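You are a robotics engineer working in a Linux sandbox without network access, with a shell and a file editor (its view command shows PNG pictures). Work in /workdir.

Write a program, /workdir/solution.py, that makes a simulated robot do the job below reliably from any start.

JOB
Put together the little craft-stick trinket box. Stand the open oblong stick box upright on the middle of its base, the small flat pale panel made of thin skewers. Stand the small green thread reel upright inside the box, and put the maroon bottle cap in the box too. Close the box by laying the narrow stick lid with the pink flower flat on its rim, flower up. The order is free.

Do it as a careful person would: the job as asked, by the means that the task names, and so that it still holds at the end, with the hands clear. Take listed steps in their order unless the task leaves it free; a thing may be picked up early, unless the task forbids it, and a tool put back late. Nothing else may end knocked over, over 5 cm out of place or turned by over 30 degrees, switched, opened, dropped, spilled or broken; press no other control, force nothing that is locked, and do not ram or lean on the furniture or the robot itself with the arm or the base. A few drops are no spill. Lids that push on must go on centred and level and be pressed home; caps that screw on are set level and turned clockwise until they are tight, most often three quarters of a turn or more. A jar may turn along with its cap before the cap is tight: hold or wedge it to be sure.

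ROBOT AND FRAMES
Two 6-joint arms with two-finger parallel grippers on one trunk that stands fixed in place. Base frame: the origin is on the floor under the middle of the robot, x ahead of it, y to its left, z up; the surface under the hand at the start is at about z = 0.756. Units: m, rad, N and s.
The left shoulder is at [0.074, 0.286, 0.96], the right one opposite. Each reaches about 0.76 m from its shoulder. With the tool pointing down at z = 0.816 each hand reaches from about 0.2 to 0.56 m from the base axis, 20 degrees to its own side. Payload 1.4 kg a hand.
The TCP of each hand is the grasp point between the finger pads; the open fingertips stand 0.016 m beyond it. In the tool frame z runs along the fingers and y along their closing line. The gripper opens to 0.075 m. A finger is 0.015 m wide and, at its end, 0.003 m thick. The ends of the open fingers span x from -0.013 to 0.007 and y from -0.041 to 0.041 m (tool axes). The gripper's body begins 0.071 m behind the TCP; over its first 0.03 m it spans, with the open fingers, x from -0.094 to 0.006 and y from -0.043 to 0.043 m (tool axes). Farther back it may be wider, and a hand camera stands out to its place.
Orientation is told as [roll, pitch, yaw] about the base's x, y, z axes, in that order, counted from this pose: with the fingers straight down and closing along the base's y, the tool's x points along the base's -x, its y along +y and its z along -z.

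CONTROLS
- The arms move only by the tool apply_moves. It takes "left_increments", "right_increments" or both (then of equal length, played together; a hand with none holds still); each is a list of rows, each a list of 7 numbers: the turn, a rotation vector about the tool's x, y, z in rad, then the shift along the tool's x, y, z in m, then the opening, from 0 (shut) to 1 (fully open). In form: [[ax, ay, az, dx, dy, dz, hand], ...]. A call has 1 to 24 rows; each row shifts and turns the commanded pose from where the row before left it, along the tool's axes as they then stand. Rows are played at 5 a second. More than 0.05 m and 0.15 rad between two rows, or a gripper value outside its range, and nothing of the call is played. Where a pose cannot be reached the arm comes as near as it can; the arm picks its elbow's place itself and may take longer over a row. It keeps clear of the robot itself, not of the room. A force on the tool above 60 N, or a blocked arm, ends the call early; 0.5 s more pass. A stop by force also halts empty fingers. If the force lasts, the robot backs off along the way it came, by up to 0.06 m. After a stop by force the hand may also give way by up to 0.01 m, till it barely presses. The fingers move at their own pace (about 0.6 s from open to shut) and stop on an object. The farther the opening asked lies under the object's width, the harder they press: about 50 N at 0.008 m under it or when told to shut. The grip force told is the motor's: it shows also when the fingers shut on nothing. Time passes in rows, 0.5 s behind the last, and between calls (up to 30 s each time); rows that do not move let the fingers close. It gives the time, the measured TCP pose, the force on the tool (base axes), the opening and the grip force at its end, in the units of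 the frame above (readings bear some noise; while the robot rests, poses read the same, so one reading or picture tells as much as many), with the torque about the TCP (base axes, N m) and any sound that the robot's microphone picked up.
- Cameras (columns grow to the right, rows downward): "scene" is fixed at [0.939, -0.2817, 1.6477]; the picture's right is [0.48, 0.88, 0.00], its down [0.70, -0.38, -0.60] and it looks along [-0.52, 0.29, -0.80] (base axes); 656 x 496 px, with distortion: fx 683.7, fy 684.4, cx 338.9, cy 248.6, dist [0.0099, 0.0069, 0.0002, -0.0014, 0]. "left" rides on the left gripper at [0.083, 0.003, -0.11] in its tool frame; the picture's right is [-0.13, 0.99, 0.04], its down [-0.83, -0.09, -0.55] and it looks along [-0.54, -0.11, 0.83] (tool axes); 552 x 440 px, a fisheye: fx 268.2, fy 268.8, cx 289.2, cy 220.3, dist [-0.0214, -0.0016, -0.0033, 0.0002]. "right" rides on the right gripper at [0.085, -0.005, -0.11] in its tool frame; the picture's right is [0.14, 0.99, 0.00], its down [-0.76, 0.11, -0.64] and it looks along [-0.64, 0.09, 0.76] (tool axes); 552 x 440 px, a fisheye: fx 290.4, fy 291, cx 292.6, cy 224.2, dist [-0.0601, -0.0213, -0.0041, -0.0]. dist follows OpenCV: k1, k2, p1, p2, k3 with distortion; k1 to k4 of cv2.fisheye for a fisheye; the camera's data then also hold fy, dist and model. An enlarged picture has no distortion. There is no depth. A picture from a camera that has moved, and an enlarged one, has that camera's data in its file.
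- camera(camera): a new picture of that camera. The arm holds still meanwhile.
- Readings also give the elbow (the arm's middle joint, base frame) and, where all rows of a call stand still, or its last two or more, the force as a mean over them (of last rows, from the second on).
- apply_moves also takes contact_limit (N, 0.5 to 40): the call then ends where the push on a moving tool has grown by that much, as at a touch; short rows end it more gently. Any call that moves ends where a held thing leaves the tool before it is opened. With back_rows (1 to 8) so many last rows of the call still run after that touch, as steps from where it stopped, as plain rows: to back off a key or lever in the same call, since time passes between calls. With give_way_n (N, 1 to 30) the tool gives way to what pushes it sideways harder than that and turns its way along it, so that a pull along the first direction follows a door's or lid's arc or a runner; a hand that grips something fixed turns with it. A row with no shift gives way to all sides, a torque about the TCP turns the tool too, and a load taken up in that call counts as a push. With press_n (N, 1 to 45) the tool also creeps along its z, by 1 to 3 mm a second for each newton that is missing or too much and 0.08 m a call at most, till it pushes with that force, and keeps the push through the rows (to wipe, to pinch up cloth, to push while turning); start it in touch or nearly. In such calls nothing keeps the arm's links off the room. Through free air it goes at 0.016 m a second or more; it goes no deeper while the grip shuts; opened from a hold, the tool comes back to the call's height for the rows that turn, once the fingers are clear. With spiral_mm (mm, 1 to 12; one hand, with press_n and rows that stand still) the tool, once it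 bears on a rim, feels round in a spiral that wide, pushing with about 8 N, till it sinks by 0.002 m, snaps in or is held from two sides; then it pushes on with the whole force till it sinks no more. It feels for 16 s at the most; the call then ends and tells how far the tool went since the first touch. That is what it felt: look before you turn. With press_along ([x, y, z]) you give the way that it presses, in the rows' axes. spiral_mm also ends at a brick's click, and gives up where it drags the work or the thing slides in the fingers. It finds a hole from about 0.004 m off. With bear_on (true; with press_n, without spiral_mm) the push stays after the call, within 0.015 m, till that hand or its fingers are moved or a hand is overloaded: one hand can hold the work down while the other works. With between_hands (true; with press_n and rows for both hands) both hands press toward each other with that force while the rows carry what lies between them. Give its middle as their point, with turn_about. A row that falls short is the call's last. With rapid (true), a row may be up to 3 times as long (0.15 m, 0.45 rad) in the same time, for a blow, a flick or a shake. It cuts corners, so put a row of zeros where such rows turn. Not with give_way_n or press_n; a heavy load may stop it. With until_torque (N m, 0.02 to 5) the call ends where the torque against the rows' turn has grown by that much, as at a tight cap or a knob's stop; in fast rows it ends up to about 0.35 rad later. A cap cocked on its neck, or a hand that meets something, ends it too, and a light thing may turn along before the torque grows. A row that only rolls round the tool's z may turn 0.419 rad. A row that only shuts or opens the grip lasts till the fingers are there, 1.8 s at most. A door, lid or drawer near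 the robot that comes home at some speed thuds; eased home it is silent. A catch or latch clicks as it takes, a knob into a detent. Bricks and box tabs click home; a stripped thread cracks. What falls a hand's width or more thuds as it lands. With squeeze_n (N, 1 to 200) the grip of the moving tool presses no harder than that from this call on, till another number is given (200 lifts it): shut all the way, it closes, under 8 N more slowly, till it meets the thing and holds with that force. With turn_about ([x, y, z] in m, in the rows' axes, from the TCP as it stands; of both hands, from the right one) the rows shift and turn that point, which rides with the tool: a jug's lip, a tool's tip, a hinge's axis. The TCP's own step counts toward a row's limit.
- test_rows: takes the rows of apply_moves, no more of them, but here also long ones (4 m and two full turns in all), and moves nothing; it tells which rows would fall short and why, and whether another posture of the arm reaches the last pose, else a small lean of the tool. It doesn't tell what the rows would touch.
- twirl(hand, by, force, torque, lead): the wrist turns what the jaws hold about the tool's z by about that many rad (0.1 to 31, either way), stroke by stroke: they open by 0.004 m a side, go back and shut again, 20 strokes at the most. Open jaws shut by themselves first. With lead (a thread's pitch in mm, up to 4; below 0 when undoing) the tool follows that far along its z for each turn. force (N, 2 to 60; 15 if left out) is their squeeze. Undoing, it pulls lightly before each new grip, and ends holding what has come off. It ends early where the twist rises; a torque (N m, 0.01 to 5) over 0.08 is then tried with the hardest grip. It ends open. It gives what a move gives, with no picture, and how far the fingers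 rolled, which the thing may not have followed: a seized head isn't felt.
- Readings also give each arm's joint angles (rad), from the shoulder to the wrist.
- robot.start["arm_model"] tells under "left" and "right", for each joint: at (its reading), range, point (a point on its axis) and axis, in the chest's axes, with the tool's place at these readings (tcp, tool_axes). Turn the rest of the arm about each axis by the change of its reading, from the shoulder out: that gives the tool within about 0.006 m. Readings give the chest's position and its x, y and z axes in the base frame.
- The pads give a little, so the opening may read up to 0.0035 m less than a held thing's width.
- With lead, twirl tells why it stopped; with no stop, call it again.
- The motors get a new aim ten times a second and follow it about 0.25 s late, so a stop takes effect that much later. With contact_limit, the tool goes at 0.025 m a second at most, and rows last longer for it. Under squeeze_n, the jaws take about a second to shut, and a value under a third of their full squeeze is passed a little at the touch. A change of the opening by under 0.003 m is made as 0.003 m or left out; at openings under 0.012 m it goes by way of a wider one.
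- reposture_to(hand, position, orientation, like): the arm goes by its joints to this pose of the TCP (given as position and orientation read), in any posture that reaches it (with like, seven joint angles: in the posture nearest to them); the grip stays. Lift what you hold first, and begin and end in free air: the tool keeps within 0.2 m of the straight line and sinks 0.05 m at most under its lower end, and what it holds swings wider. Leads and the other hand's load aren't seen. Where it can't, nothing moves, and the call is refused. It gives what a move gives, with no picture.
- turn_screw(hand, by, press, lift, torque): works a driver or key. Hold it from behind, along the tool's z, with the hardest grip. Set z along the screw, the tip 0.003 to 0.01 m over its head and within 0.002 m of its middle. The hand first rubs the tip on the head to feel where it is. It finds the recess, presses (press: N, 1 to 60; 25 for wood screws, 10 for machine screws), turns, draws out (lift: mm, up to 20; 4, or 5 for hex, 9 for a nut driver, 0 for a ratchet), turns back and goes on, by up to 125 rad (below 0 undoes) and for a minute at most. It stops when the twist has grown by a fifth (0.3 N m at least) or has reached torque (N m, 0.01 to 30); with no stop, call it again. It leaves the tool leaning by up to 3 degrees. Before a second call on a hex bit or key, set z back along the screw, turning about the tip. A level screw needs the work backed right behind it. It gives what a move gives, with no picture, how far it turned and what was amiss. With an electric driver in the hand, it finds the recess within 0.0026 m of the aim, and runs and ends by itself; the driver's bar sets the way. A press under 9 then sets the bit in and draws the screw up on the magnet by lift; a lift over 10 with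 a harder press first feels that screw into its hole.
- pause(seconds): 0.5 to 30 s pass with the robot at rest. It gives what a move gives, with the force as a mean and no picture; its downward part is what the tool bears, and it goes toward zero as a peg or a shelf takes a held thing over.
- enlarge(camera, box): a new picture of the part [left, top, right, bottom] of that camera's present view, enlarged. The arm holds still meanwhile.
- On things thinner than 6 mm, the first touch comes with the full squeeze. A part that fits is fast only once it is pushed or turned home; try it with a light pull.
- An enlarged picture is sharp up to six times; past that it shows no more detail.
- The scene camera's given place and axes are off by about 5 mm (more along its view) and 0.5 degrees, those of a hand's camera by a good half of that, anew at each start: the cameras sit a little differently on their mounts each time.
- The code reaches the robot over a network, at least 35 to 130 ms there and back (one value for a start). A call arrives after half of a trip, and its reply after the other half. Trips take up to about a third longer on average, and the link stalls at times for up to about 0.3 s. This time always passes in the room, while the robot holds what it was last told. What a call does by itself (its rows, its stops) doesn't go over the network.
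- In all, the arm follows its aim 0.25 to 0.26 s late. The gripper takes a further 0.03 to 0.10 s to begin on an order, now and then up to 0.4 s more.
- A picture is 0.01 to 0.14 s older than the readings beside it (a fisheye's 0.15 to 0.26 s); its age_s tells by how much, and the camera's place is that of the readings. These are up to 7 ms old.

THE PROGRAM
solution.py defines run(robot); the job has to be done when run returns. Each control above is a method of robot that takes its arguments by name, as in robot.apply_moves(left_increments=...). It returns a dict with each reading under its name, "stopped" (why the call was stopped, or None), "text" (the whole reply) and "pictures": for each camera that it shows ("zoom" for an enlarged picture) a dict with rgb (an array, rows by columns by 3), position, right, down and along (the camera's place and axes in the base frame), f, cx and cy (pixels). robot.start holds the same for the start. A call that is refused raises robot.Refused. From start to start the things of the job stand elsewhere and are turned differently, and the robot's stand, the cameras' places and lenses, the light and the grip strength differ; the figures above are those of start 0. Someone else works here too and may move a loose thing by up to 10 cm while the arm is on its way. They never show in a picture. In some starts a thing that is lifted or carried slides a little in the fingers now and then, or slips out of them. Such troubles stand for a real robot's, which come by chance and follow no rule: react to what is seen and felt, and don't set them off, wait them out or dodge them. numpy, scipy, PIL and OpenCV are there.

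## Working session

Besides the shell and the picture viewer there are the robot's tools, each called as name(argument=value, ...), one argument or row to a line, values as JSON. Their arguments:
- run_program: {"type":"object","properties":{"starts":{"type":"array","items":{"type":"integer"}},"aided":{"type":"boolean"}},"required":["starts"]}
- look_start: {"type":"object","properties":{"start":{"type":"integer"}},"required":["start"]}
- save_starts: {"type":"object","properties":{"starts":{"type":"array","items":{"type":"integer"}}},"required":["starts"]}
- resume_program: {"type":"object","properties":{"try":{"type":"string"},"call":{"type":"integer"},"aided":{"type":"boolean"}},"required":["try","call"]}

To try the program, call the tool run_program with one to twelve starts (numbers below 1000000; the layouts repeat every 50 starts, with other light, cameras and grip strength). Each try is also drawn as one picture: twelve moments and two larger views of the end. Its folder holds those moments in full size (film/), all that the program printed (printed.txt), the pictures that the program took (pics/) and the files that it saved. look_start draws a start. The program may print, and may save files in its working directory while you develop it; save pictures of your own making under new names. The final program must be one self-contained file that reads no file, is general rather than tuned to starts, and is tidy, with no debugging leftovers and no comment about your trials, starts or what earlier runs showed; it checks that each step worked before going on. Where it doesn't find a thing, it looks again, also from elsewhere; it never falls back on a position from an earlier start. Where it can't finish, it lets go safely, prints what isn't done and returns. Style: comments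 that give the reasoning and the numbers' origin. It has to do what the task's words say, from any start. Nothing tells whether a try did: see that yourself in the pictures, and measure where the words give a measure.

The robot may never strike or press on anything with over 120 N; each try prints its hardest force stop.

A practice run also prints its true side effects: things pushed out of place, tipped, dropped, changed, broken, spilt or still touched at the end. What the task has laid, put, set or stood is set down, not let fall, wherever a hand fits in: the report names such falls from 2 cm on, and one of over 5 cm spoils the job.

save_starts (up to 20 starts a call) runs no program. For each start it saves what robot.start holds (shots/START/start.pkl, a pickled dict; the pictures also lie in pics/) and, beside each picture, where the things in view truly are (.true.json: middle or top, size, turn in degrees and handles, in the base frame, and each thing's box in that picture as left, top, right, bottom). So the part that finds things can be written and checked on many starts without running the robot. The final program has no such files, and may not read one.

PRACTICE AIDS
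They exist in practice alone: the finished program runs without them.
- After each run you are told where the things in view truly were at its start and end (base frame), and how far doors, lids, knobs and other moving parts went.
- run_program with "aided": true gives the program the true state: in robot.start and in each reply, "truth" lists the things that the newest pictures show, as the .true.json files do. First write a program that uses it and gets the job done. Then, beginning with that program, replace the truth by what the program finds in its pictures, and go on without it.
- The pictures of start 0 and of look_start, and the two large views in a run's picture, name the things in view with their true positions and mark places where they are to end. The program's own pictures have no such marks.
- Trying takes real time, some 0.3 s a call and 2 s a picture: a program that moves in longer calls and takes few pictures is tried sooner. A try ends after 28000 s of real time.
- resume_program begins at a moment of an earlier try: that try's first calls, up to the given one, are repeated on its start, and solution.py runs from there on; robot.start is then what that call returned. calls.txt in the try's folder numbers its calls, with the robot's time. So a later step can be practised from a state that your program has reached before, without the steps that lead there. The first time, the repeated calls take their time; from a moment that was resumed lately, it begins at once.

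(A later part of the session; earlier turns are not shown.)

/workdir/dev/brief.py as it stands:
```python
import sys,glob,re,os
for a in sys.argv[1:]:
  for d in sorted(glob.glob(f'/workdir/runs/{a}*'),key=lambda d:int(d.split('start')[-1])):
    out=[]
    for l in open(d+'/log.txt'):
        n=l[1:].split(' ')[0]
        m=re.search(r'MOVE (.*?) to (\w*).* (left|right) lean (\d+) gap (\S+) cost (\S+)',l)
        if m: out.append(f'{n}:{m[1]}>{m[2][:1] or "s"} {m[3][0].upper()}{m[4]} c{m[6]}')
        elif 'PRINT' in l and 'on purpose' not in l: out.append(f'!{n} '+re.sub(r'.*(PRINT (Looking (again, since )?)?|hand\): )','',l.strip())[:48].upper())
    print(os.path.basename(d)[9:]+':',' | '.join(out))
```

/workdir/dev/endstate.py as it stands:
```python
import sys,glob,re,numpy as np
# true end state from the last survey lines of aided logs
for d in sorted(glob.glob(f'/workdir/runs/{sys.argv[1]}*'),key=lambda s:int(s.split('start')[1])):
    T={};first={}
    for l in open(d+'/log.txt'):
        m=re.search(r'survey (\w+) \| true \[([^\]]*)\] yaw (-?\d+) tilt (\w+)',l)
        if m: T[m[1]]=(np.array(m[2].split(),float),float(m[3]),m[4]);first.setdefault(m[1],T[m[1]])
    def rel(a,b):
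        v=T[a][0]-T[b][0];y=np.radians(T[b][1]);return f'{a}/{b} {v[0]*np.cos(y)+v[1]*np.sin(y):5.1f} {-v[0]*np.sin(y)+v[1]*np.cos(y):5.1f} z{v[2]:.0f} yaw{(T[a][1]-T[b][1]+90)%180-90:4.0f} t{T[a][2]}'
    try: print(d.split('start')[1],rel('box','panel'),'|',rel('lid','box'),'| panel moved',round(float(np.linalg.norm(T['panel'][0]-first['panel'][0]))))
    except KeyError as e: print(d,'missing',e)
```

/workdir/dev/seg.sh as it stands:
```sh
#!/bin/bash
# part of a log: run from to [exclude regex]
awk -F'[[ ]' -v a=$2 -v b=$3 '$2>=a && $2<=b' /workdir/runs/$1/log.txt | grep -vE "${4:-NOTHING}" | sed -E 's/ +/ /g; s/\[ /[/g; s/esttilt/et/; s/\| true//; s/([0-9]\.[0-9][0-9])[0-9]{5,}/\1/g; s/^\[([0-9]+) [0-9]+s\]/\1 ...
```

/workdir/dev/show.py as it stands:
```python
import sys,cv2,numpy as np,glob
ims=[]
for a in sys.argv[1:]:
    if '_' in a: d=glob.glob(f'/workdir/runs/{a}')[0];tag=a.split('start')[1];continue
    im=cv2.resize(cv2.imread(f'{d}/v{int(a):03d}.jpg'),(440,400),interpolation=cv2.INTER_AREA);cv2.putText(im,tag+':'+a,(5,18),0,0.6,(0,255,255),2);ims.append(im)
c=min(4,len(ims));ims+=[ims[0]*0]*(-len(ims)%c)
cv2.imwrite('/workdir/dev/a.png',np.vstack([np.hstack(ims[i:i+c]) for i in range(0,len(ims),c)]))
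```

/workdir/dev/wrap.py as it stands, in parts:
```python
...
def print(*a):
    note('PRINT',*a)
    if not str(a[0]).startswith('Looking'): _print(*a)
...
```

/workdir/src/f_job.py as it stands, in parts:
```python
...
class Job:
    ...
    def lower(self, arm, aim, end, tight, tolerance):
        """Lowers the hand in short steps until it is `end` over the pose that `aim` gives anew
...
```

run_program(
  starts=[112,64,122,123,124,125,126,127,128,129],
  aided=true,
)

```text
start 112: the program ran to its end; ended at 295 s after 376 calls; force stops 0; side effects: none; picture: runs/034_start112/film.png
truly, at the start (base frame, m): stick box middle [0.519, -0.016, 0.792], turned 49.0 degrees; middle of the skewer panel, across the skewers top [0.528, 0.133, 0.777], turned -94.0 degrees; green thread reel middle [0.479, 0.33, 0.78], turned -138.0 degrees; stick box top [0.522, -0.018, 0.779], turned 53.0 degrees; maroon bottle cap middle [0.336, 0.381, 0.776], turned -70.0 degrees; flower lid middle [0.403, 0.019, 0.783], turned -83.0 degrees; peg lever middle [0.41, 0.212, 0.781], turned to -0.0 degrees (shut 0.0, open 16.0); clamping peg middle [0.409, 0.218, 0.773], turned -85.0 degrees; skewer panel middle [0.528, 0.133, 0.773], turned -94.0 degrees
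truly, at the end (base frame, m): stick box middle [0.521, 0.131, 0.799], turned 170.0 degrees; middle of the skewer panel, across the skewers top [0.528, 0.133, 0.777], turned -94.0 degrees; green thread reel middle [0.498, 0.135, 0.796], turned -142.0 degrees; stick box top [0.521, 0.133, 0.786], turned 175.0 degrees; maroon bottle cap middle [0.541, 0.129, 0.792], turned 158.0 degrees; flower lid middle [0.521, 0.134, 0.835], turned -179.0 degrees
truly, parts that move: peg lever turns from 0 (shut) to 16 (open) degrees: -0 at the start, -0 to -0 on the way, -0 at the end
The trinket box is put together.

start 64: the program ran to its end; ended at 308 s after 392 calls; force stops 0; side effects: none; picture: runs/034_start64/film.png
truly, at the start (base frame, m): stick box middle [0.471, -0.307, 0.777], turned 139.0 degrees; middle of the skewer panel, across the skewers top [0.506, -0.139, 0.762], turned -179.0 degrees; green thread reel middle [0.483, 0.121, 0.764], turned 84.0 degrees; stick box top [0.472, -0.305, 0.764], turned 143.0 degrees; maroon bottle cap middle [0.423, 0.147, 0.76], turned 127.0 degrees; flower lid middle [0.386, -0.157, 0.768], turned -97.0 degrees; peg lever middle [0.409, -0.025, 0.765], turned to -0.0 degrees (shut 0.0, open 16.0); clamping peg middle [0.409, -0.018, 0.758], turned -94.0 degrees; skewer panel middle [0.506, -0.139, 0.758], turned -179.0 degrees
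truly, at the end (base frame, m): stick box middle [0.512, -0.133, 0.784], turned -99.0 degrees; stick box top [0.509, -0.133, 0.771], turned -94.0 degrees; maroon bottle cap middle [0.508, -0.113, 0.777], turned -132.0 degrees; flower lid middle [0.508, -0.133, 0.82], turned -89.0 degrees; cotton rag middle [0.565, 0.62, 0.755], its own corners [[0.415, 0.75, 0.756], [0.431, 0.49, 0.757], [0.696, 0.5, 0.755], [0.681, 0.759, 0.757]], 100% lying open
truly, parts that move: peg lever turns from 0 (shut) to 16 (open) degrees: -0 at the start, -0 to -0 on the way, -0 at the end
The trinket box is put together.

start 122: the program ran to its end; ended at 331 s after 402 calls; force stops 0; side effects: none; picture: runs/034_start122/film.png
truly, at the start (base frame, m): stick box middle [0.446, -0.333, 0.786], turned 20.0 degrees; middle of the skewer panel, across the skewers top [0.458, -0.11, 0.771], turned -141.0 degrees; green thread reel middle [0.508, 0.017, 0.774], turned -152.0 degrees; stick box top [0.447, -0.336, 0.773], turned 24.0 degrees; maroon bottle cap middle [0.323, 0.007, 0.77], turned 106.0 degrees; flower lid middle [0.33, -0.223, 0.777], turned 83.0 degrees; peg lever middle [0.368, -0.023, 0.774], turned to -0.0 degrees (shut 0.0, open 16.0); clamping peg middle [0.368, -0.016, 0.767], turned -96.0 degrees
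truly, at the end (base frame, m): stick box middle [0.455, -0.108, 0.793], turned 122.0 degrees; green thread reel middle [0.445, -0.09, 0.79], turned 155.0 degrees; stick box top [0.457, -0.107, 0.78], turned 127.0 degrees; maroon bottle cap middle [0.469, -0.123, 0.786], turned 72.0 degrees; flower lid middle [0.457, -0.105, 0.829], turned 131.0 degrees; cotton rag middle [0.514, 0.665, 0.764], its own corners [[0.368, 0.8, 0.765], [0.376, 0.539, 0.766], [0.641, 0.54, 0.764], [0.635, 0.799, 0.766]], 100% lying open
truly, parts that move: peg lever turns from 0 (shut) to 16 (open) degrees: -0 at the start, -0 to -0 on the way, -0 at the end; bead box lid turns from 0 (shut) to 150 (open) degrees: -0 at the start, -0 to -0 on the way, -0 at the end
The trinket box is put together.

start 123: the program ran to its end; ended at 431 s after 517 calls; force stops 0; side effects: none; picture: runs/034_start123/film.png
truly, at the start (base frame, m): stick box middle [0.581, -0.257, 0.778], turned -138.0 degrees; middle of the skewer panel, across the skewers top [0.565, -0.063, 0.763], turned 164.0 degrees; green thread reel middle [0.603, 0.115, 0.765], turned -145.0 degrees; stick box top [0.579, -0.255, 0.765], turned -134.0 degrees; maroon bottle cap middle [0.583, 0.272, 0.761], turned 77.0 degrees; flower lid middle [0.443, -0.236, 0.768], turned 15.0 degrees; peg lever middle [0.496, 0.053, 0.766], turned to -0.0 degrees (shut 0.0, open 16.0); clamping peg middle [0.496, 0.06, 0.759], turned -91.0 degrees; skewer panel middle [0.565, -0.063, 0.759], turned 164.0 degrees
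truly, at the end (base frame, m): stick box middle [0.568, -0.061, 0.785], turned -115.0 degrees; middle of the skewer panel, across the skewers top [0.566, -0.063, 0.763], turned 164.0 degrees; green thread reel middle [0.558, -0.081, 0.782], turned -107.0 degrees; stick box top [0.566, -0.061, 0.772], turned -110.0 degrees; flower lid middle [0.565, -0.062, 0.821], turned -107.0 degrees
truly, parts that move: peg lever turns from 0 (shut) to 16 (open) degrees: -0 at the start, -0 to -0 on the way, -0 at the end
The trinket box is put together.

start 124: the program ran to its end; ended at 384 s after 464 calls; force stops 0; side effects: none; picture: runs/034_start124/film.png
truly, at the start (base frame, m): stick box middle [0.475, -0.325, 0.773], turned -17.0 degrees; middle of the skewer panel, across the skewers top [0.578, -0.171, 0.758], turned -133.0 degrees; green thread reel middle [0.526, 0.015, 0.761], turned 100.0 degrees; stick box top [0.474, -0.328, 0.76], turned -13.0 degrees; maroon bottle cap middle [0.508, 0.137, 0.757], turned 155.0 degrees; flower lid middle [0.355, -0.304, 0.764], turned 114.0 degrees; peg lever middle [0.411, -0.065, 0.762], turned to -0.0 degrees (shut 0.0, open 16.0); clamping peg middle [0.411, -0.059, 0.754], turned -91.0 degrees; skewer panel middle [0.578, -0.171, 0.754], turned -133.0 degrees
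truly, at the end (base frame, m): stick box middle [0.574, -0.171, 0.78], turned 129.0 degrees; middle of the skewer panel, across the skewers top [0.579, -0.171, 0.758], turned -133.0 degrees; green thread reel middle [0.574, -0.154, 0.777], turned 33.0 degrees; stick box top [0.576, -0.169, 0.767], turned 134.0 degrees; maroon bottle cap middle [0.593, -0.182, 0.773], turned 47.0 degrees; flower lid middle [0.579, -0.167, 0.816], turned 139.0 degrees
truly, parts that move: peg lever turns from 0 (shut) to 16 (open) degrees: -0 at the start, -0 to -0 on the way, -0 at the end
The trinket box is put together.

start 125: the program ran to its end; ended at 376 s after 448 calls; force stops 0; side effects: none; picture: runs/034_start125/film.png
truly, at the start (base frame, m): stick box middle [0.577, -0.199, 0.791], turned 12.0 degrees; middle of the skewer panel, across the skewers top [0.603, -0.074, 0.776], turned -103.0 degrees; green thread reel middle [0.584, 0.185, 0.779], turned -167.0 degrees; stick box top [0.578, -0.201, 0.778], turned 17.0 degrees; maroon bottle cap middle [0.42, 0.158, 0.775], turned 82.0 degrees; flower lid middle [0.387, -0.279, 0.782], turned -31.0 degrees; peg lever middle [0.452, 0.036, 0.78], turned to -0.0 degrees (shut 0.0, open 16.0); clamping peg middle [0.452, 0.043, 0.772], turned -93.0 degrees; skewer panel middle [0.603, -0.074, 0.772], turned -103.0 degrees
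truly, at the end (base frame, m): stick box middle [0.599, -0.076, 0.798], turned 160.0 degrees; middle of the skewer panel, across the skewers top [0.603, -0.074, 0.776], turned -103.0 degrees; green thread reel middle [0.581, -0.067, 0.795], turned 178.0 degrees; stick box top [0.599, -0.073, 0.785], turned 165.0 degrees; maroon bottle cap middle [0.616, -0.08, 0.791], turned 157.0 degrees; flower lid middle [0.598, -0.076, 0.834], turned -11.0 degrees
truly, parts that move: peg lever turns from 0 (shut) to 16 (open) degrees: -0 at the start, -0 to -0 on the way, -0 at the end
The trinket box is put together.

start 126: the program ran to its end; ended at 358 s after 453 calls; force stops 0; side effects: none; picture: runs/034_start126/film.png
truly, at the start (base frame, m): stick box middle [0.521, -0.101, 0.781], turned 179.0 degrees; middle of the skewer panel, across the skewers top [0.518, 0.033, 0.766], turned 170.0 degrees; green thread reel middle [0.519, 0.221, 0.769], turned 117.0 degrees; stick box top [0.521, -0.099, 0.768], turned -177.0 degrees; maroon bottle cap middle [0.414, 0.315, 0.765], turned -161.0 degrees; flower lid middle [0.356, -0.042, 0.772], turned 127.0 degrees; peg lever middle [0.352, 0.151, 0.77], turned to -0.0 degrees (shut 0.0, open 16.0); clamping peg middle [0.351, 0.158, 0.762], turned -86.0 degrees; skewer panel middle [0.518, 0.033, 0.762], turned 170.0 degrees; pen stand with a star middle [0.646, 0.144, 0.801], turned -139.0 degrees
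truly, at the end (base frame, m): stick box middle [0.521, 0.032, 0.788], turned -107.0 degrees; green thread reel middle [0.513, 0.011, 0.785], turned -169.0 degrees; stick box top [0.518, 0.033, 0.775], turned -103.0 degrees; maroon bottle cap middle [0.524, 0.05, 0.781], turned -173.0 degrees; flower lid middle [0.517, 0.03, 0.824], turned -98.0 degrees
truly, parts that move: peg lever turns from 0 (shut) to 16 (open) degrees: -0 at the start, -0 to -0 on the way, -0 at the end
The trinket box is put together.

start 127: the program ran to its end; ended at 343 s after 404 calls; force stops 0; side effects: none; picture: runs/034_start127/film.png
truly, at the start (base frame, m): stick box middle [0.571, -0.28, 0.777], turned -118.0 degrees; middle of the skewer panel, across the skewers top [0.479, -0.113, 0.762], turned 16.0 degrees; green thread reel middle [0.548, 0.007, 0.765], turned -29.0 degrees; stick box top [0.569, -0.279, 0.764], turned -113.0 degrees; maroon bottle cap middle [0.447, 0.173, 0.761], turned -57.0 degrees; flower lid middle [0.384, -0.288, 0.768], turned 13.0 degrees; peg lever middle [0.496, 0.003, 0.765], turned to -0.0 degrees (shut 0.0, open 16.0); clamping peg middle [0.496, 0.01, 0.758], turned -93.0 degrees; skewer panel middle [0.479, -0.113, 0.758], turned 16.0 degrees
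truly, at the end (base frame, m): stick box middle [0.477, -0.112, 0.784], turned 98.0 degrees; green thread reel middle [0.476, -0.09, 0.781], turned -64.0 degrees; maroon bottle cap middle [0.483, -0.132, 0.777], turned -79.0 degrees; flower lid middle [0.48, -0.11, 0.82], turned 108.0 degrees; cotton rag middle [0.524, 0.657, 0.755], its own corners [[0.372, 0.784, 0.756], [0.393, 0.525, 0.757], [0.657, 0.539, 0.755], [0.638, 0.798, 0.757]], 100% lying open
truly, parts that move: peg lever turns from 0 (shut) to 16 (open) degrees: -0 at the start, -0 to -0 on the way, -0 at the end
The trinket box is put together.

start 128: the program ran to its end; ended at 388 s after 430 calls; force stops 0; side effects: stick box tipped; reel green tipped; stick box on the floor; reel green on the floor; stick box was dropped, not set down; picture: runs/034_start128/film.png
truly, at the start (base frame, m): stick box middle [0.591, -0.014, 0.785], turned -166.0 degrees; middle of the skewer panel, across the skewers top [0.558, 0.134, 0.77], turned 9.0 degrees; green thread reel middle [0.539, 0.265, 0.772], turned -51.0 degrees; stick box top [0.59, -0.012, 0.772], turned -162.0 degrees; maroon bottle cap middle [0.504, 0.348, 0.768], turned -8.0 degrees; flower lid middle [0.412, -0.074, 0.775], turned -114.0 degrees; peg lever middle [0.449, 0.202, 0.773], turned to -0.0 degrees (shut 0.0, open 16.0); clamping peg middle [0.45, 0.209, 0.766], turned -93.0 degrees; skewer panel middle [0.558, 0.134, 0.766], turned 9.0 degrees
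truly, at the end (base frame, m): stick box middle [-0.495, 0.5, 0.025], turned 70.0 degrees; middle of the skewer panel, across the skewers top [0.559, 0.135, 0.77], turned 9.0 degrees; green thread reel middle [-1.608, -0.078, 0.012], turned -98.0 degrees; stick box top [-0.498, 0.501, 0.038], turned 66.0 degrees; maroon bottle cap middle [-0.581, 0.521, 0.008], turned -90.0 degrees; flower lid middle [0.412, -0.074, 0.775], turned -114.0 degrees; cotton rag middle [0.547, 0.713, 0.763], its own corners [[0.394, 0.84, 0.764], [0.416, 0.58, 0.765], [0.681, 0.596, 0.763], [0.66, 0.854, 0.765]], 100% lying open
truly, parts that move: peg lever turns from 0 (shut) to 16 (open) degrees: -0 at the start, -0 to -0 on the way, -0 at the end
Giving up, since the box is not to be found.
Not done: the box does not stand on the middle of its base.
Not done: the lid does not lie flat on the box.

start 129: the program ran to its end; ended at 305 s after 413 calls; force stops 0; side effects: none; picture: runs/034_start129/film.png
truly, at the start (base frame, m): stick box middle [0.463, -0.297, 0.785], turned 86.0 degrees; middle of the skewer panel, across the skewers top [0.439, -0.162, 0.769], turned -94.0 degrees; green thread reel middle [0.488, -0.068, 0.772], turned -78.0 degrees; stick box top [0.465, -0.297, 0.771], turned 90.0 degrees; maroon bottle cap middle [0.539, 0.101, 0.768], turned -151.0 degrees; flower lid middle [0.306, -0.195, 0.775], turned 125.0 degrees; peg lever middle [0.376, -0.064, 0.773], turned to -0.0 degrees (shut 0.0, open 16.0); clamping peg middle [0.377, -0.057, 0.765], turned -94.0 degrees; skewer panel middle [0.439, -0.162, 0.765], turned -94.0 degrees; wood chip middle [0.661, -0.291, 0.84], turned -119.0 degrees; white tape liner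 middle [0.666, -0.566, 0.834], its own corners [[0.674, -0.541, 0.833], [0.627, -0.611, 0.831], [0.647, -0.598, 0.833], [0.711, -0.53, 0.839]], 100% lying open
truly, at the end (base frame, m): stick box middle [0.436, -0.158, 0.792], turned -10.0 degrees; middle of the skewer panel, across the skewers top [0.439, -0.162, 0.769], turned -94.0 degrees; green thread reel middle [0.455, -0.165, 0.788], turned 97.0 degrees; stick box top [0.436, -0.16, 0.778], turned -6.0 degrees; maroon bottle cap middle [0.416, -0.158, 0.784], turned 32.0 degrees; flower lid middle [0.437, -0.161, 0.827], turned -1.0 degrees; skewer panel middle [0.439, -0.162, 0.765], turned -94.0 degrees; wood chip middle [0.661, -0.291, 0.84], turned -119.0 degrees; peg lever middle [0.376, -0.064, 0.773], turned to -0.0 degrees (shut 0.0, open 16.0); clamping peg middle [0.377, -0.057, 0.765], turned -94.0 degrees; craft stick middle [0.753, -0.392, 0.843], turned -137.0 degrees; green turf mat middle [0.78, -0.267, 0.835], turned -94.0 degrees; striped stick panel middle [0.799, -0.243, 0.932], turned -90.0 degrees; wide tape roll middle [0.779, -0.383, 0.867], turned -95.0 degrees; stick house frame middle [0.8, -0.243, 0.917], turned -90.0 degrees; white tape liner middle [0.723, -0.494, 0.84], its own corners [[0.725, -0.46, 0.839], [0.704, -0.521, 0.838], [0.728, -0.505, 0.84], [0.731, -0.459, 0.84]], 100% lying open
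truly, parts that move: peg lever turns from 0 (shut) to 16 (open) degrees: -0 at the start, -0 to -0 on the way, -0 at the end
The trinket box is put together.
```

```bash
cd /workdir && python dev/brief.py 034; python dev/endstate.py 034; grep -n "MOVE reel" runs/034_start128/log.txt | cut -c1-120; awk '/MOVE reel/{f=1} f' runs/034_start128/log.txt | sed 's/  */ /g' | grep -v " fit " | awk '/seat cost/{g=1} g' | cut -c1-175 | head -60
```

```text
64: 8:cap>b R30 c3.5 | 108:reel>b R30 c4.9 | !120 THE REEL IS NO LONGER THERE. | 136:reel>b R20 c3.8 | 229:box>p R10 c2.5 | 315:lid>b R20 c2.5 | !392 THE TRINKET BOX IS PUT TOGETHER.
112: 8:box>p L30 c10.7 | 73:cap>b L20 c3.1 | 181:reel>b L20 c3.6 | 297:lid>b L20 c2.5 | !376 THE TRINKET BOX IS PUT TOGETHER.
122: 9:box>p R0 c8.9 | !13 THE BOX IS NOT WHERE IT WAS. | 24:box>p R10 c8.9 | 108:cap>b R20 c2.5 | 224:reel>b L30 c3.9 | 330:lid>b R10 c3.2 | !402 THE TRINKET BOX IS PUT TOGETHER.
123: 10:cap>s L30 c6.1 | 71:cap>b R20 c3.0 | 173:reel>s L30 c6.3 | 246:reel>b R20 c3.6 | 346:box>p R30 c3.2 | 442:lid>b R30 c2.9 | !517 THE TRINKET BOX IS PUT TOGETHER.
124: 8:box>s R0 c14.6 | 72:cap>b L35 c4.1 | 171:reel>b R30 c4.3 | 268:box>p R20 c3.0 | !288 THE HELD THING LEFT THE TOOL; THE COMMANDED POSE | !289 THE HELD THING LEFT THE TOOL; THE COMMANDED POSE | 306:box>p R30 c3.2 | 389:lid>b R20 c3.8 | !464 THE TRINKET BOX IS PUT TOGETHER.
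125: 8:box>s R20 c12.3 | 74:cap>b L20 c2.5 | 182:reel>b L30 c3.9 | 307:box>p R35 c3.8 | 380:lid>b R35 c6.9 | !448 THE TRINKET BOX IS PUT TOGETHER.
126: 8:box>s R20 c12.9 | !13 THE BOX IS NOT WHERE IT WAS. | 23:box>s R30 c13.2 | 83:cap>b L20 c2.5 | 188:reel>b L20 c3.6 | 292:box>p L20 c3.0 | 367:lid>b L30 c3.1 | !453 THE TRINKET BOX IS PUT TOGETHER.
127: 9:cap>b R35 c4.2 | !23 THE CAP IS NO LONGER THERE. | 34:box>p R20 c11.8 | 113:cap>b L35 c4.9 | 214:reel>b L30 c4.8 | 324:lid>b R10 c4.5 | !404 THE TRINKET BOX IS PUT TOGETHER.
128: 8:box>s R35 c13.4 | 73:cap>b L20 c2.6 | 183:reel>b L20 c3.6 | 289:box>p L30 c2.8 | !317 THE HELD THING LEFT THE TOOL; THE COMMANDED POSE | !411 GIVING UP, SINCE THE BOX IS NOT TO BE FOUND. | !430 NOT DONE: THE BOX DOES NOT STAND ON THE MIDDLE O | !430 NOT DONE: THE LID DOES NOT LIE FLAT ON THE BOX.
129: 10:cap>b R35 c4.8 | 123:reel>b R20 c3.6 | !133 THE REEL IS NO LONGER THERE. | 149:reel>b R30 c3.9 | 258:box>p R0 c2.5 | 336:lid>b R0 c4.5 | !413 THE TRINKET BOX IS PUT TOGETHER.
64 box/panel  -5.9   2.7 z7 yaw  -3 t0 | lid/box  -2.2  -0.3 z46 yaw   1 t0 | panel moved 1
112 box/panel  -8.1  -1.3 z7 yaw   1 t0 | lid/box  -2.3   0.6 z45 yaw   2 t0 | panel moved 0
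122 box/panel  -4.8   0.3 z7 yaw   0 t0 | lid/box  -1.3   0.3 z45 yaw   0 t0 | panel moved 0
123 box/panel  -1.2  -1.8 z7 yaw  -2 t0 | lid/box  -0.5   1.3 z46 yaw  -1 t0 | panel moved 1
124 box/panel  -4.8  -1.9 z7 yaw  -2 t0 | lid/box  -3.0  -2.8 z45 yaw   1 t0 | panel moved 1
125 box/panel  -4.7  -1.4 z7 yaw   0 t0 | lid/box   0.6   1.1 z45 yaw   0 t0 | panel moved 0
126 box/panel   1.8   0.2 z7 yaw   0 t0 | lid/box   0.2   0.3 z45 yaw   0 t0 | panel moved 0
127 box/panel   1.7  -2.0 z7 yaw  -1 t0 | lid/box  -1.3   0.3 z45 yaw   1 t0 | panel moved 1
128 box/panel -92.1 110.7 z0 yaw  53 t0 | lid/box -16.5 113.1 z0 yaw -89 t0 | panel moved 1
129 box/panel  -1.9   0.7 z7 yaw   1 t0 | lid/box  -1.3   0.7 z45 yaw   0 t0 | panel moved 0
283:[183 160s] MOVE reel to box left lean 20 gap 0.048 cost 3.6 [-3.6  0.  30.4]
[208 189s] seat cost 1.0 [19.5 0. 12. ] 180
[210 193s] hold reel 30.8 -0.12 | true [497. 20. 824.] yaw -81 tilt 2 err [ -1. -11.6 6.7] esttilt 1.7
[211 193s] search box [(0.8, [-2.0, -8.0]), (0.23, [32.0, -28.0]), (0.17, [-69.0, 115.0])] #144
[212 193s] look box [85.4 1.1] | true [459.9 30.7 762. ] yaw 149 tilt 0 err [ 0.5 -10.5 6.8] esttilt 0.0
[212 193s] bias left [-0.9 -0. 8.8] shift [-1. -7.2 -0.1] False
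[212 193s] seat cost 1.0 [19.5 0. 12. ] 180
[214 195s] hold reel 30.8 -0.12 | true [449. 38. 823.] yaw -82 tilt 1 err [ -0.7 -11.9 7. ] esttilt 1.9
[215 195s] look box [62.8 1.8] | true [459.9 30.7 762. ] yaw 149 tilt 0 err [ -1.1 -11.9 7.9] esttilt 0.0
[216 195s] hold reel 30.8 -0.12 | true [449. 38. 823.] yaw -82 tilt 1 err [ -0.5 -11.7 7. ] esttilt 2.1
[216 195s] miss [ -2. 0.1 -48.1 -0.3 0.4 -0.1] press 0.3 stalls 0 lead [ -1.5 -12.5 7. -3.3 9.6 -2.8] margins [91.8 53.7]
[218 196s] look box [59.1 1.9] | true [459.9 30.7 762. ] yaw 149 tilt 0 err [ -0.8 -11.5 7.5] esttilt 0.0
[219 196s] hold reel 30.8 -0.12 | true [444. 39. 822.] yaw -82 tilt 1 err [ -0.8 -11.5 6.5] esttilt 1.0
[219 196s] miss [ 3.6 -0.6 -47. -0.2 -0.7 0.1] press 0.0 stalls 0 lead [-2.7 -9.1 -1.3 1.8 0.6 -3.7] margins [93.1 53.2]
[221 197s] look box [62.2 1.8] | true [459.9 30.7 762. ] yaw 149 tilt 0 err [ -0.1 -11.4 7.9] esttilt 0.0
[222 197s] hold reel 30.8 -0.12 | true [448. 37. 822.] yaw -82 tilt 1 err [ -0.6 -10.9 7.6] esttilt 1.9
[222 197s] miss [ 0.1 0.8 -47.7 -0.2 0.2 0. ] press 0.0 stalls 0 lead [-2.2 -9.8 1. -3.8 -6.4 -3.4] margins [92.7 53.9]
[224 198s] look box [62.8 1.8] | true [459.9 30.7 762. ] yaw 149 tilt 0 err [ -1. -11.1 7.3] esttilt 0.0
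[225 198s] hold reel 30.8 -0.12 | true [451. 37. 818.] yaw -82 tilt 2 err [ -0.8 -11.5 8.2] esttilt 2.9
[225 198s] miss [ -3.7 1.7 -44.9 -0.1 1.3 -0. ] press 1.6 stalls 0 lead [ -1.3 -10. 11.2 -4.5 -2.7 -3.7] margins [95.3 55.8]
[227 199s] look box [56.7 1.9] | true [459.9 30.7 762. ] yaw 149 tilt 0 err [ -1. -11.8 7.7] esttilt 0.0
[228 199s] hold reel 30.8 -0.12 | true [446. 40. 816.] yaw -82 tilt 1 err [ -0.1 -12.3 7.8] esttilt 2.1
[228 199s] miss [ 0.7 -1.2 -42.1 -0.4 0.5 -0.4] press 0.2 stalls 0 lead [-0.8 -9.5 5. 9.4 -2.9 -7.3] margins [96.3 55.2]
[230 200s] look box [57.3 1.5] | true [459.9 30.7 762. ] yaw 149 tilt 0 err [ -1.3 -11.7 7.6] esttilt 0.0
[231 200s] hold reel 30.8 -0.12 | true [448. 38. 811.] yaw -81 tilt 2 err [ -0.6 -11.7 8. ] esttilt 2.9
[231 200s] miss [ -1.2 0.3 -37.4 0.2 1.2 -0.7] press 0.0 stalls 0 lead [-2.3 -7.7 5.9 -3.4 -1.2 -1.6] margins [100.5 57.6]
[233 201s] look box [62.2 1.2] | true [459.9 30.7 762. ] yaw 149 tilt 0 err [ -1.6 -12.3 7.9] esttilt 0.0
[234 201s] hold reel 30.8 -0.12 | true [448. 39. 807.] yaw -82 tilt 2 err [ -1.5 -12.5 8.1] esttilt 3.0
[234 201s] miss [ -0.6 -0.5 -33.2 0.3 1.3 -0.2] press 1.6 stalls 0 lead [ -3.2 -6.7 12.5 -11.9 -1.9 0.9] margins [103.5 58.9]
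[236 202s] look box [64.6 1.2] | true [459.9 30.7 762. ] yaw 149 tilt 0 err [ -1.6 -12.5 8. ] esttilt 0.0
[237 202s] hold reel 30.8 -0.12 | true [447. 38. 801.] yaw -82 tilt 3 err [ -0.7 -12.2 8.5] esttilt 3.5
[237 202s] miss [ -0.4 -0. -27.4 0.7 1.7 -0.1] press 1.5 stalls 0 lead [-3.4 -7.3 11.8 -9. -0.7 2.2] margins [107.7 61. ]
[239 203s] look box [61. 1.3] | true [459.9 30.7 762. ] yaw 149 tilt 0 err [ -2. -12.7 8.1] esttilt 0.0
[240 203s] hold reel 30.8 -0.12 | true [446. 39. 795.] yaw -82 tilt 3 err [ -1.3 -13.2 8.4] esttilt 3.7
[240 203s] miss [ 0.6 -0.1 -21.3 1. 1.9 -0.1] press 0.9 stalls 0 lead [ -2. -7.7 10.1 -10.9 -0.9 -5.1] margins [112.1 62.9]
[242 204s] look box [59.8 1.3] | true [459.9 30.7 762. ] yaw 149 tilt 0 err [ -2.7 -12.2 7.7] esttilt 0.0
[243 204s] hold reel 30.8 -0.12 | true [447. 38. 789.] yaw -82 tilt 4 err [ -1.3 -12.4 9.5] esttilt 4.6
[243 204s] miss [ -3.1 2. -16.7 1.5 2.5 0. ] press 1.1 stalls 0 lead [ -1.9 -7.5 10.8 -10.1 0.6 3.4] margins [116.4 65.2]
[245 205s] look box [51.2 1.5] | true [457.9 31.7 762. ] yaw 149 tilt 0 err [ -1.8 -13. 8. ] esttilt 0.0
[246 205s] hold reel 30.8 -0.12 | true [440. 42. 786.] yaw -82 tilt 2 err [ -1.6 -12.3 8.5] esttilt 3.0
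[246 205s] miss [ 1.4 -0.8 -12.5 0.7 1.2 -0.1] press 0.0 stalls 0 lead [-0.3 -6.5 0.4 2.8 0.7 -5.1] margins [118.1 64.2]
[248 206s] look box [52.4 1.5] | true [457.9 31.7 762. ] yaw 149 tilt 0 err [ -1.7 -12.6 7.8] esttilt 0.0
[249 206s] hold reel 30.8 -0.12 | true [442. 40. 781.] yaw -82 tilt 4 err [ -0.9 -12.2 9.4] esttilt 4.3
[249 206s] miss [-1.5 1.5 -8.6 1.6 2.2 0.1] press 0.0 stalls 0 lead [-1.7 -5.4 4.8 -2.9 -2.8 -5.2] margins [122.7 67.1]
[251 207s] look box [51.8 1.6] | true [457.9 31.7 762. ] yaw 149 tilt 0 err [ -2. -12.7 6.9] esttilt 0.0
[252 207s] hold reel 30.8 -0.12 | true [442. 41. 780.] yaw -82 tilt 4 err [ -1.5 -12.9 7.6] esttilt 4.2
[252 207s] miss [-1.2 1.2 -6.7 1.4 2.2 0.4] press 2.7 stalls 0 lead [-0.4 19.6 1.1 2.3 -1.8 4.7] margins [123.2 67.4]
[254 208s] look box [47. 1.8] | true [457.9 31.7 762. ] yaw 149 tilt 0 err [ -2.1 -12.9 7. ] esttilt 0.0
[255 208s] hold reel 30.8 -0.12 | true [440. 42. 774.] yaw -83 tilt 3 err [ -1.7 -12.3 7.4] esttilt 3.4
[255 208s] miss [ 0.8 -0.6 -0.4 0.8 1.5 0.6] press 0.0 stalls 0 lead [-0. 12.5 2.7 -0.8 -1.5 0.9] margins [122.9 67.2]
[255 208s] at seat [ 0.8 -0.6 -0.4 0.8 1.5 0.6] | true [440. 42. 774.] yaw -83 tilt 3 err [ -1.7 -12.3 7.4] esttilt 3.4
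[256 209s] opened 34.9 of 34.8
[281 224s] survey panel | true [557.4 133.9 762. ] yaw 96 tilt 0 err [ 2.7 -9.4 -2. ] esttilt 0.0
[281 224s] survey box | true [457.9 31.7 762. ] yaw 149 tilt 0 err [ 1.8 -10.8 -2. ] esttilt 0.0
[281 224s] survey lid | true [413.8 -73.7 762. ] yaw -120 tilt 0 err [ -1.9 -12.8 -2. ] esttilt 0.0
[284 236s] search box [(0.98, [-3.0, -1.0]), (0.18, [-27.0, -105.0]), (0.17, [-35.0, 160.0])] #191
[285 236s] look box [100. 1.1] | true [457.9 31.7 762. ] yaw 149 tilt 0 err [ -1.1 -10.4 4.1] esttilt 0.0
[285 236s] bias left [-3. 0.5 6.1] shift [-2.1 0.5 -2.7] False
[286 236s] search reel [(0.92, [-15.0, 10.0]), (0.4, [-24.0, 15.0]), (0.31, [-19.0, -7.0])] #193
[287 236s] look reel [100. 1.1] | true [440. 42. 772.] yaw -85 tilt 0 err [-2.5 -8.9 2.7] esttilt 0.0
[287 236s] inside reel [22.6 0.2 8.6] 0 true [20.6 0.4 10. ]
```

```bash
cd /workdir && dev/seg.sh 034_start128 305 330 "fit [a-z]* 0.1" 260 | head -30; sed -n 312,322p runs/034_start128/calls.txt | cut -c1-200; dev/seg.sh 034_start124 284 292 "fit [a-z]* 0.1" 400 | head
```

```text
306 fit box 0 0.9 [-0.5 0.6 -0.3 0.2 -0.1 -0. ] #205
306 look box [100. 1.]  [457.9 31.7 762. ] yaw 149 tilt 0 err [-1.2 -9.6 9.1] et 0.0
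306 miss [-0.4 -0. -2.5 0.7 1.3 0.3] press 0.9 stalls 0 lead [5.1 15.4 -2.3 -1.8 -0.4 3.4] margins [144. 80.8]
308 fit box 0 0.86 [0.1 -0.5 0.1 -0.1 0.1 0.1] #206
308 look box [100. 1.]  [457.9 31.7 762. ] yaw 149 tilt 0 err [-1.1 -10. 9.3] et 0.0
308 miss [0.7 -0.6 1.5 0.5 0.9 0. ] press 0.0 stalls 0 lead [5.1 12.2 -1. -3.3 0.2 -4.4] margins [143.7 80.8]
310 gap 65.69 expected 65.2
312 fit box -0.12 0.85 [1.6 0. -0.4 -0.2 0.3 0.2] #207
312 hold box 65.7 -0.12  [454.9 33.7 775. ] yaw 149 tilt 1 err [-0.7 -9.9 11.2] et 0.7
312 seat cost 0.1 [0. 0. 7.] 0
314 fit box -0.12 0.92 [0.1 -0. -0. -0.1 -0. 0.1] #208
314 hold box 65.7 -0.12  [474.1 84.7 788. ] yaw 97 tilt 1 err [2.7 -6. 6.4] et 1.3
315 search panel [(0.85, [4.0, 4.0]), (0.18, [-75.0, 96.0]), (0.18, [-120.0, 106.0])] #209
316 fit panel 0.0 0.9 [0.9 -3.2 -3.2 1.2 -1.2 -0.5] #210
316 look panel [90.6 1.1]  [557.4 133.9 762. ] yaw 96 tilt 0 err [2.9 -10.7 4.6] et 0.0
316 bias left [0.2 -1.3 6.6] shift [3.1 -0.4 -5.7] False
316 seat cost 0.1 [0. 0. 7.] 0
317 TEXT clock: 260.9 []
317 PRINT Looking again, since the left arm stopped: stopped in row 7 (left hand): the held thing left the tool; the commanded pose is now the measured one.
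325 fit lid -0.1 0.8 [0.1 0.1 -0.1 -0. 0. 0. ] #211
326 fit box -0.1 0.03 [-0. -0. 0. -0. -0. -0.] #212
327 fit box 0.0 0.0 [-3.2 -0.1 1.5 0. -0. -6.4] #213
327 fit box 0.0 0.0 [-1.9 -0.4 1.2 0. -0. -4. ] #214
328 fit box 0.0 0.11 [16.8 19.6 33. -0.3 0.1 0.4] #215
328 fit box 0.0 0.18 [14.3 17.7 34.6 -0.2 0.3 -2.4] #216
329 fit box 0.0 0.23 [-1.1 -0.4 0.7 0. 0. -1.8] #217
329 fit box 0.0 0.21 [-5.6 0.1 3.2 0. -0. 4.7] #218
330 fit box 0.0 0.06 [0.8 0.8 -0.4 -0. 0. -0.1] #219
330 fit box 0.0 0.06 [0.6 2.4 -0.3 -0. 0. -0.4] #220
312 253.6 s enlarge
313 257.2 s apply_moves
314 257.3 s enlarge
315 257.4 s camera
316 257.6 s enlarge
317 260.9 s apply_moves
318 262.0 s apply_moves
319 263.0 s apply_moves
320 263.9 s apply_moves
321 265.1 s apply_moves
322 270.5 s apply_moves
285 fit box 0 0.9 [1.2 -0. 0.6 0.1 -0.2 -0. ] #189
285 look box [89.6 0.9]  [408.6 -168.7 751. ] yaw 178 tilt 0 err [5.3 0.2 -0.3] et 0.0
285 miss [1.3 0.7 0.4 1.1 -2.3 -0.1] press -0.0 stalls 0 lead [-7.3 8.5 -0.8 -10.3 -6.3 4.7] margins [186.4 52. ]
287 gap 8.3 expected 8.7
288 TEXT clock: 254.6 []
288 PRINT Looking again, since the right arm stopped: stopped in row 3 (right hand): the held thing left the tool; the commanded pose is now the measured one.
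289 TEXT clock: 255.1 []
289 PRINT Looking again, since the right arm stopped: stopped in row 1 (right hand): the held thing left the tool; the commanded pose is now the measured one.
```

```bash
cd /workdir && ls runs/034_start128/film; ls runs/034_start128/pics | awk -F_ '$1>=285' | grep png | head -20 | tr '\n' ' '; python dev/show.py 034_start128 207 208 209 210
```

```text
00_0s.png
01_28s.png
02_49s.png
03_67s.png
04_97s.png
05_121s.png
06_148s.png
07_193s.png
08_236s.png
09_272s.png
10_338s.png
11_388s.png
293_scene.png 294_zoom.png 295_zoom.png 296_zoom.png 297_zoom.png 298_zoom.png 299_zoom.png 300_zoom.png 301_zoom.png 302_zoom.png 303_zoom.png 304_zoom.png 305_zoom.png 306_zoom.png 307_zoom.png 311_left.png 312_zoom.png 313_left.png 314_zoom.png 315_left.png 
```

View /workdir/dev/a.png

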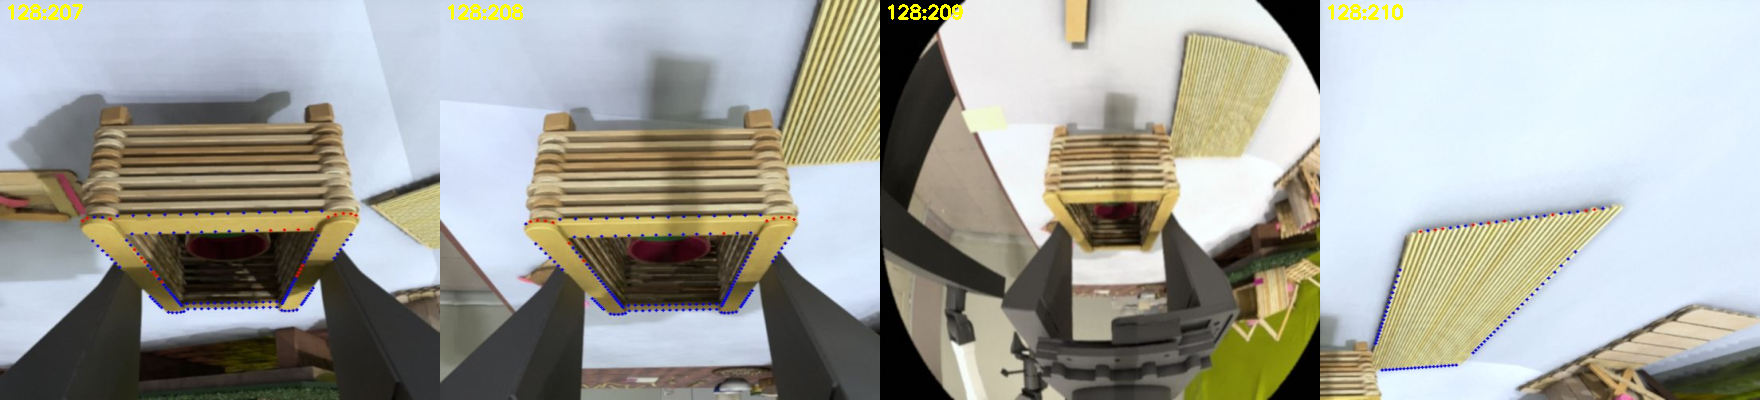

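View /workdir/runs/034_start128/film.png

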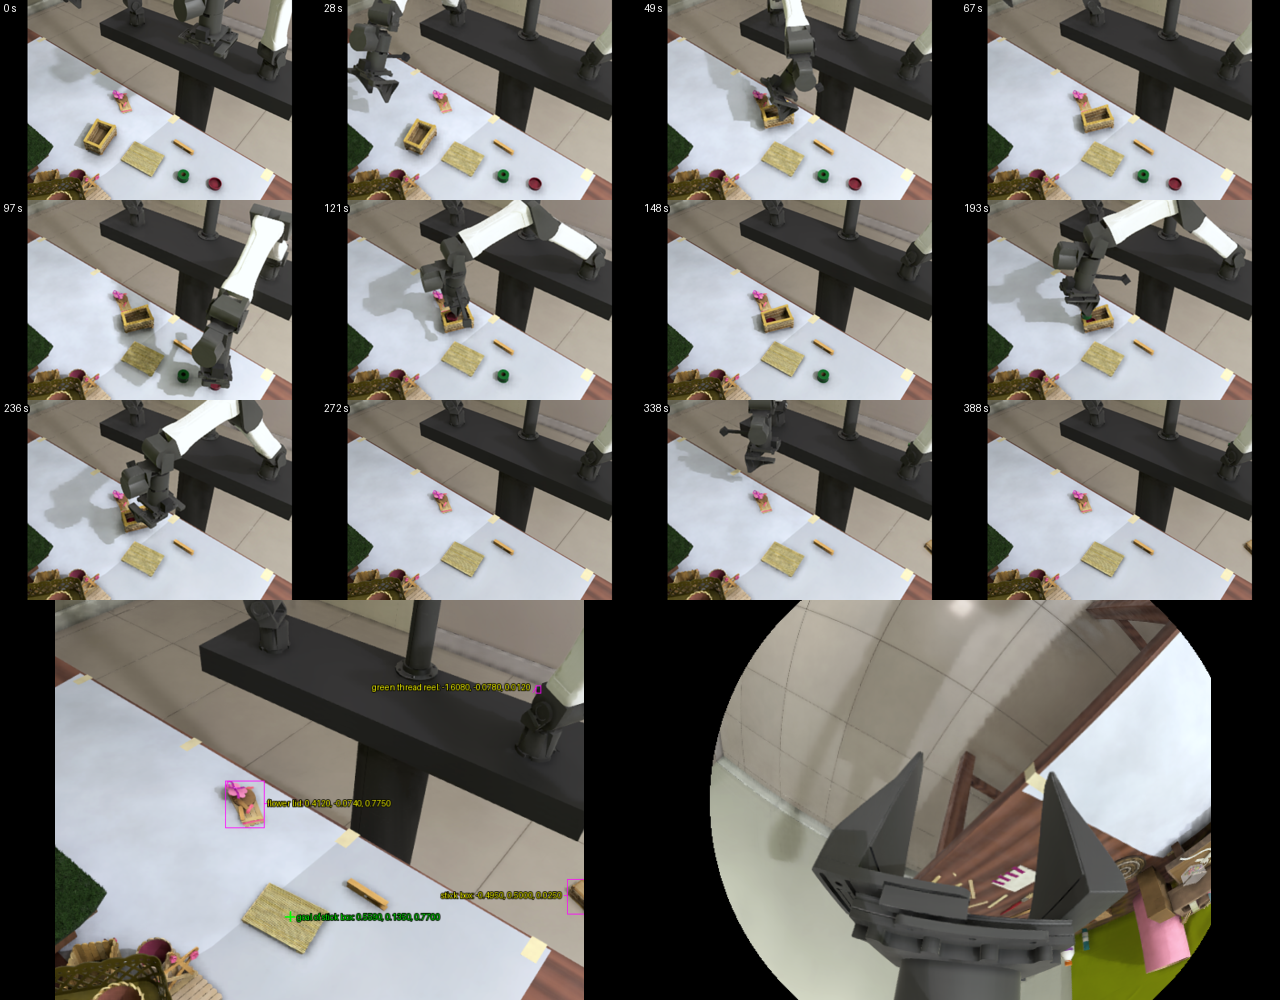

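```bash
cd /workdir && cat > solution.py <<'E'
import cv2,numpy as np
def run(robot):
    s=robot.start
    print('gap',s['left_finger_gap'],s['left_finger_force'],'pos',s['left_position'],s['left_contact_force'],[l for l in s['text'].split('\n') if 'sound' in l.lower() or 'stop' in l])
    r=robot.camera(camera='scene');a=r['pictures']['scene']['rgb'];r2=robot.camera(camera='left');b=r2['pictures']['left']['rgb']
    print([(t['name'],t['centre'],t.get('tilt')) for t in r['truth']+r2['truth'] if t['name']=='stick box' and 'centre' in t],r2['left_finger_gap'])
    cv2.imwrite('both.png',np.hstack([a,cv2.resize(b,(622,496))])[...,::-1])
E
```

```text
(no output)
```

resume_program(
  try="034_start128",
  call=317,
  aided=true,
)

```text
start 128: the program crashed; ended at 261 s after 2 calls; force stops 0; side effects: stick box is still touched; picture: runs/035_start128/film.png
truly, at the start (base frame, m): stick box middle [0.591, -0.014, 0.785], turned -166.0 degrees; middle of the skewer panel, across the skewers top [0.558, 0.134, 0.77], turned 9.0 degrees; green thread reel middle [0.539, 0.265, 0.772], turned -51.0 degrees; stick box top [0.59, -0.012, 0.772], turned -162.0 degrees; maroon bottle cap middle [0.504, 0.348, 0.768], turned -8.0 degrees; flower lid middle [0.412, -0.074, 0.775], turned -114.0 degrees; peg lever middle [0.449, 0.202, 0.773], turned to -0.0 degrees (shut 0.0, open 16.0); clamping peg middle [0.45, 0.209, 0.766], turned -93.0 degrees; skewer panel middle [0.558, 0.134, 0.766], turned 9.0 degrees
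truly, at the end (base frame, m): stick box middle [0.524, 0.116, 0.788], turned 95.0 degrees; middle of the skewer panel, across the skewers top [0.559, 0.135, 0.77], turned 9.0 degrees; green thread reel middle [0.523, 0.139, 0.785], turned -135.0 degrees; maroon bottle cap middle [0.53, 0.096, 0.781], turned 155.0 degrees; flower lid middle [0.412, -0.074, 0.775], turned -114.0 degrees; skewer panel middle [0.559, 0.135, 0.766], turned 9.0 degrees; peg lever middle [0.449, 0.202, 0.773], turned to -0.0 degrees (shut 0.0, open 16.0); clamping peg middle [0.45, 0.209, 0.766], turned -93.0 degrees; pen stand with a star middle [0.737, 0.093, 0.804], turned -96.0 degrees; square stick pot middle [0.798, -0.007, 0.785], turned -140.0 degrees; braided stick pot middle [0.842, 0.146, 0.889], turned -89.0 degrees; small brown stand middle [0.883, 0.09, 0.799], turned -121.0 degrees; olive lattice basket middle [0.879, 0.099, 0.859], turned -121.0 degrees; stick stand with bows middle [0.925, 0.066, 0.898], turned -89.0 degrees; green turf mat middle [0.847, -0.236, 0.836], turned -93.0 degrees
truly, parts that move: peg lever turns from 0 (shut) to 16 (open) degrees: -0 at the start, -0 to -0 on the way, -0 at the end
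gap 0.0272 0.1 pos [0.5568, 0.125, 0.8336] [7.1, -1.3, 0.1] ['stopped in row 7 (left hand): the held thing left the tool; the commanded pose is now the measured one']
Traceback (most recent call last):
  File "solution.py", line 6, in run
    print([(t['name'],t['centre'],t.get('tilt')) for t in r['truth']+r2['truth'] if t['name']=='stick box' and 'centre' in t],r2['left_finger_gap'])
                                                                                                                              ~~^^^^^^^^^^^^^^^^^^^
KeyError: 'left_finger_gap'
```

resume_program(
  try="034_start128",
  call=320,
  aided=true,
)

```text
start 128: the program crashed; ended at 264 s after 2 calls; force stops 0; side effects: stick box is still touched; picture: runs/036_start128/film.png
truly, at the start (base frame, m): stick box middle [0.591, -0.014, 0.785], turned -166.0 degrees; middle of the skewer panel, across the skewers top [0.558, 0.134, 0.77], turned 9.0 degrees; green thread reel middle [0.539, 0.265, 0.772], turned -51.0 degrees; stick box top [0.59, -0.012, 0.772], turned -162.0 degrees; maroon bottle cap middle [0.504, 0.348, 0.768], turned -8.0 degrees; flower lid middle [0.412, -0.074, 0.775], turned -114.0 degrees; peg lever middle [0.449, 0.202, 0.773], turned to -0.0 degrees (shut 0.0, open 16.0); clamping peg middle [0.45, 0.209, 0.766], turned -93.0 degrees; skewer panel middle [0.558, 0.134, 0.766], turned 9.0 degrees
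truly, at the end (base frame, m): stick box middle [0.526, 0.115, 0.788], turned 97.0 degrees; middle of the skewer panel, across the skewers top [0.559, 0.135, 0.769], turned 9.0 degrees; green thread reel middle [0.525, 0.137, 0.785], turned -133.0 degrees; stick box top [0.53, 0.116, 0.775], turned 101.0 degrees; maroon bottle cap middle [0.532, 0.095, 0.781], turned 156.0 degrees; flower lid middle [0.412, -0.074, 0.775], turned -114.0 degrees; skewer panel middle [0.559, 0.135, 0.766], turned 9.0 degrees; peg lever middle [0.449, 0.202, 0.773], turned to -0.0 degrees (shut 0.0, open 16.0); clamping peg middle [0.45, 0.209, 0.766], turned -93.0 degrees; pen stand with a star middle [0.737, 0.093, 0.804], turned -96.0 degrees; square stick pot middle [0.798, -0.007, 0.785], turned -140.0 degrees; braided stick pot middle [0.842, 0.146, 0.889], turned -89.0 degrees; small brown stand middle [0.883, 0.09, 0.799], turned -121.0 degrees; olive lattice basket middle [0.879, 0.099, 0.859], turned -121.0 degrees; stick stand with bows middle [0.925, 0.066, 0.898], turned -89.0 degrees; green turf mat middle [0.847, -0.236, 0.836], turned -93.0 degrees
truly, parts that move: peg lever turns from 0 (shut) to 16 (open) degrees: -0 at the start, -0 to -0 on the way, -0 at the end
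gap 0.0076 22.7 pos [0.5565, 0.1258, 0.835] [-0.5, 0.1, 0.4] []
Traceback (most recent call last):
  File "solution.py", line 6, in run
    print([(t['name'],t['centre'],t.get('tilt')) for t in r['truth']+r2['truth'] if t['name']=='stick box' and 'centre' in t],r2['left_finger_gap'])
                                                                                                                              ~~^^^^^^^^^^^^^^^^^^^
KeyError: 'left_finger_gap'
```

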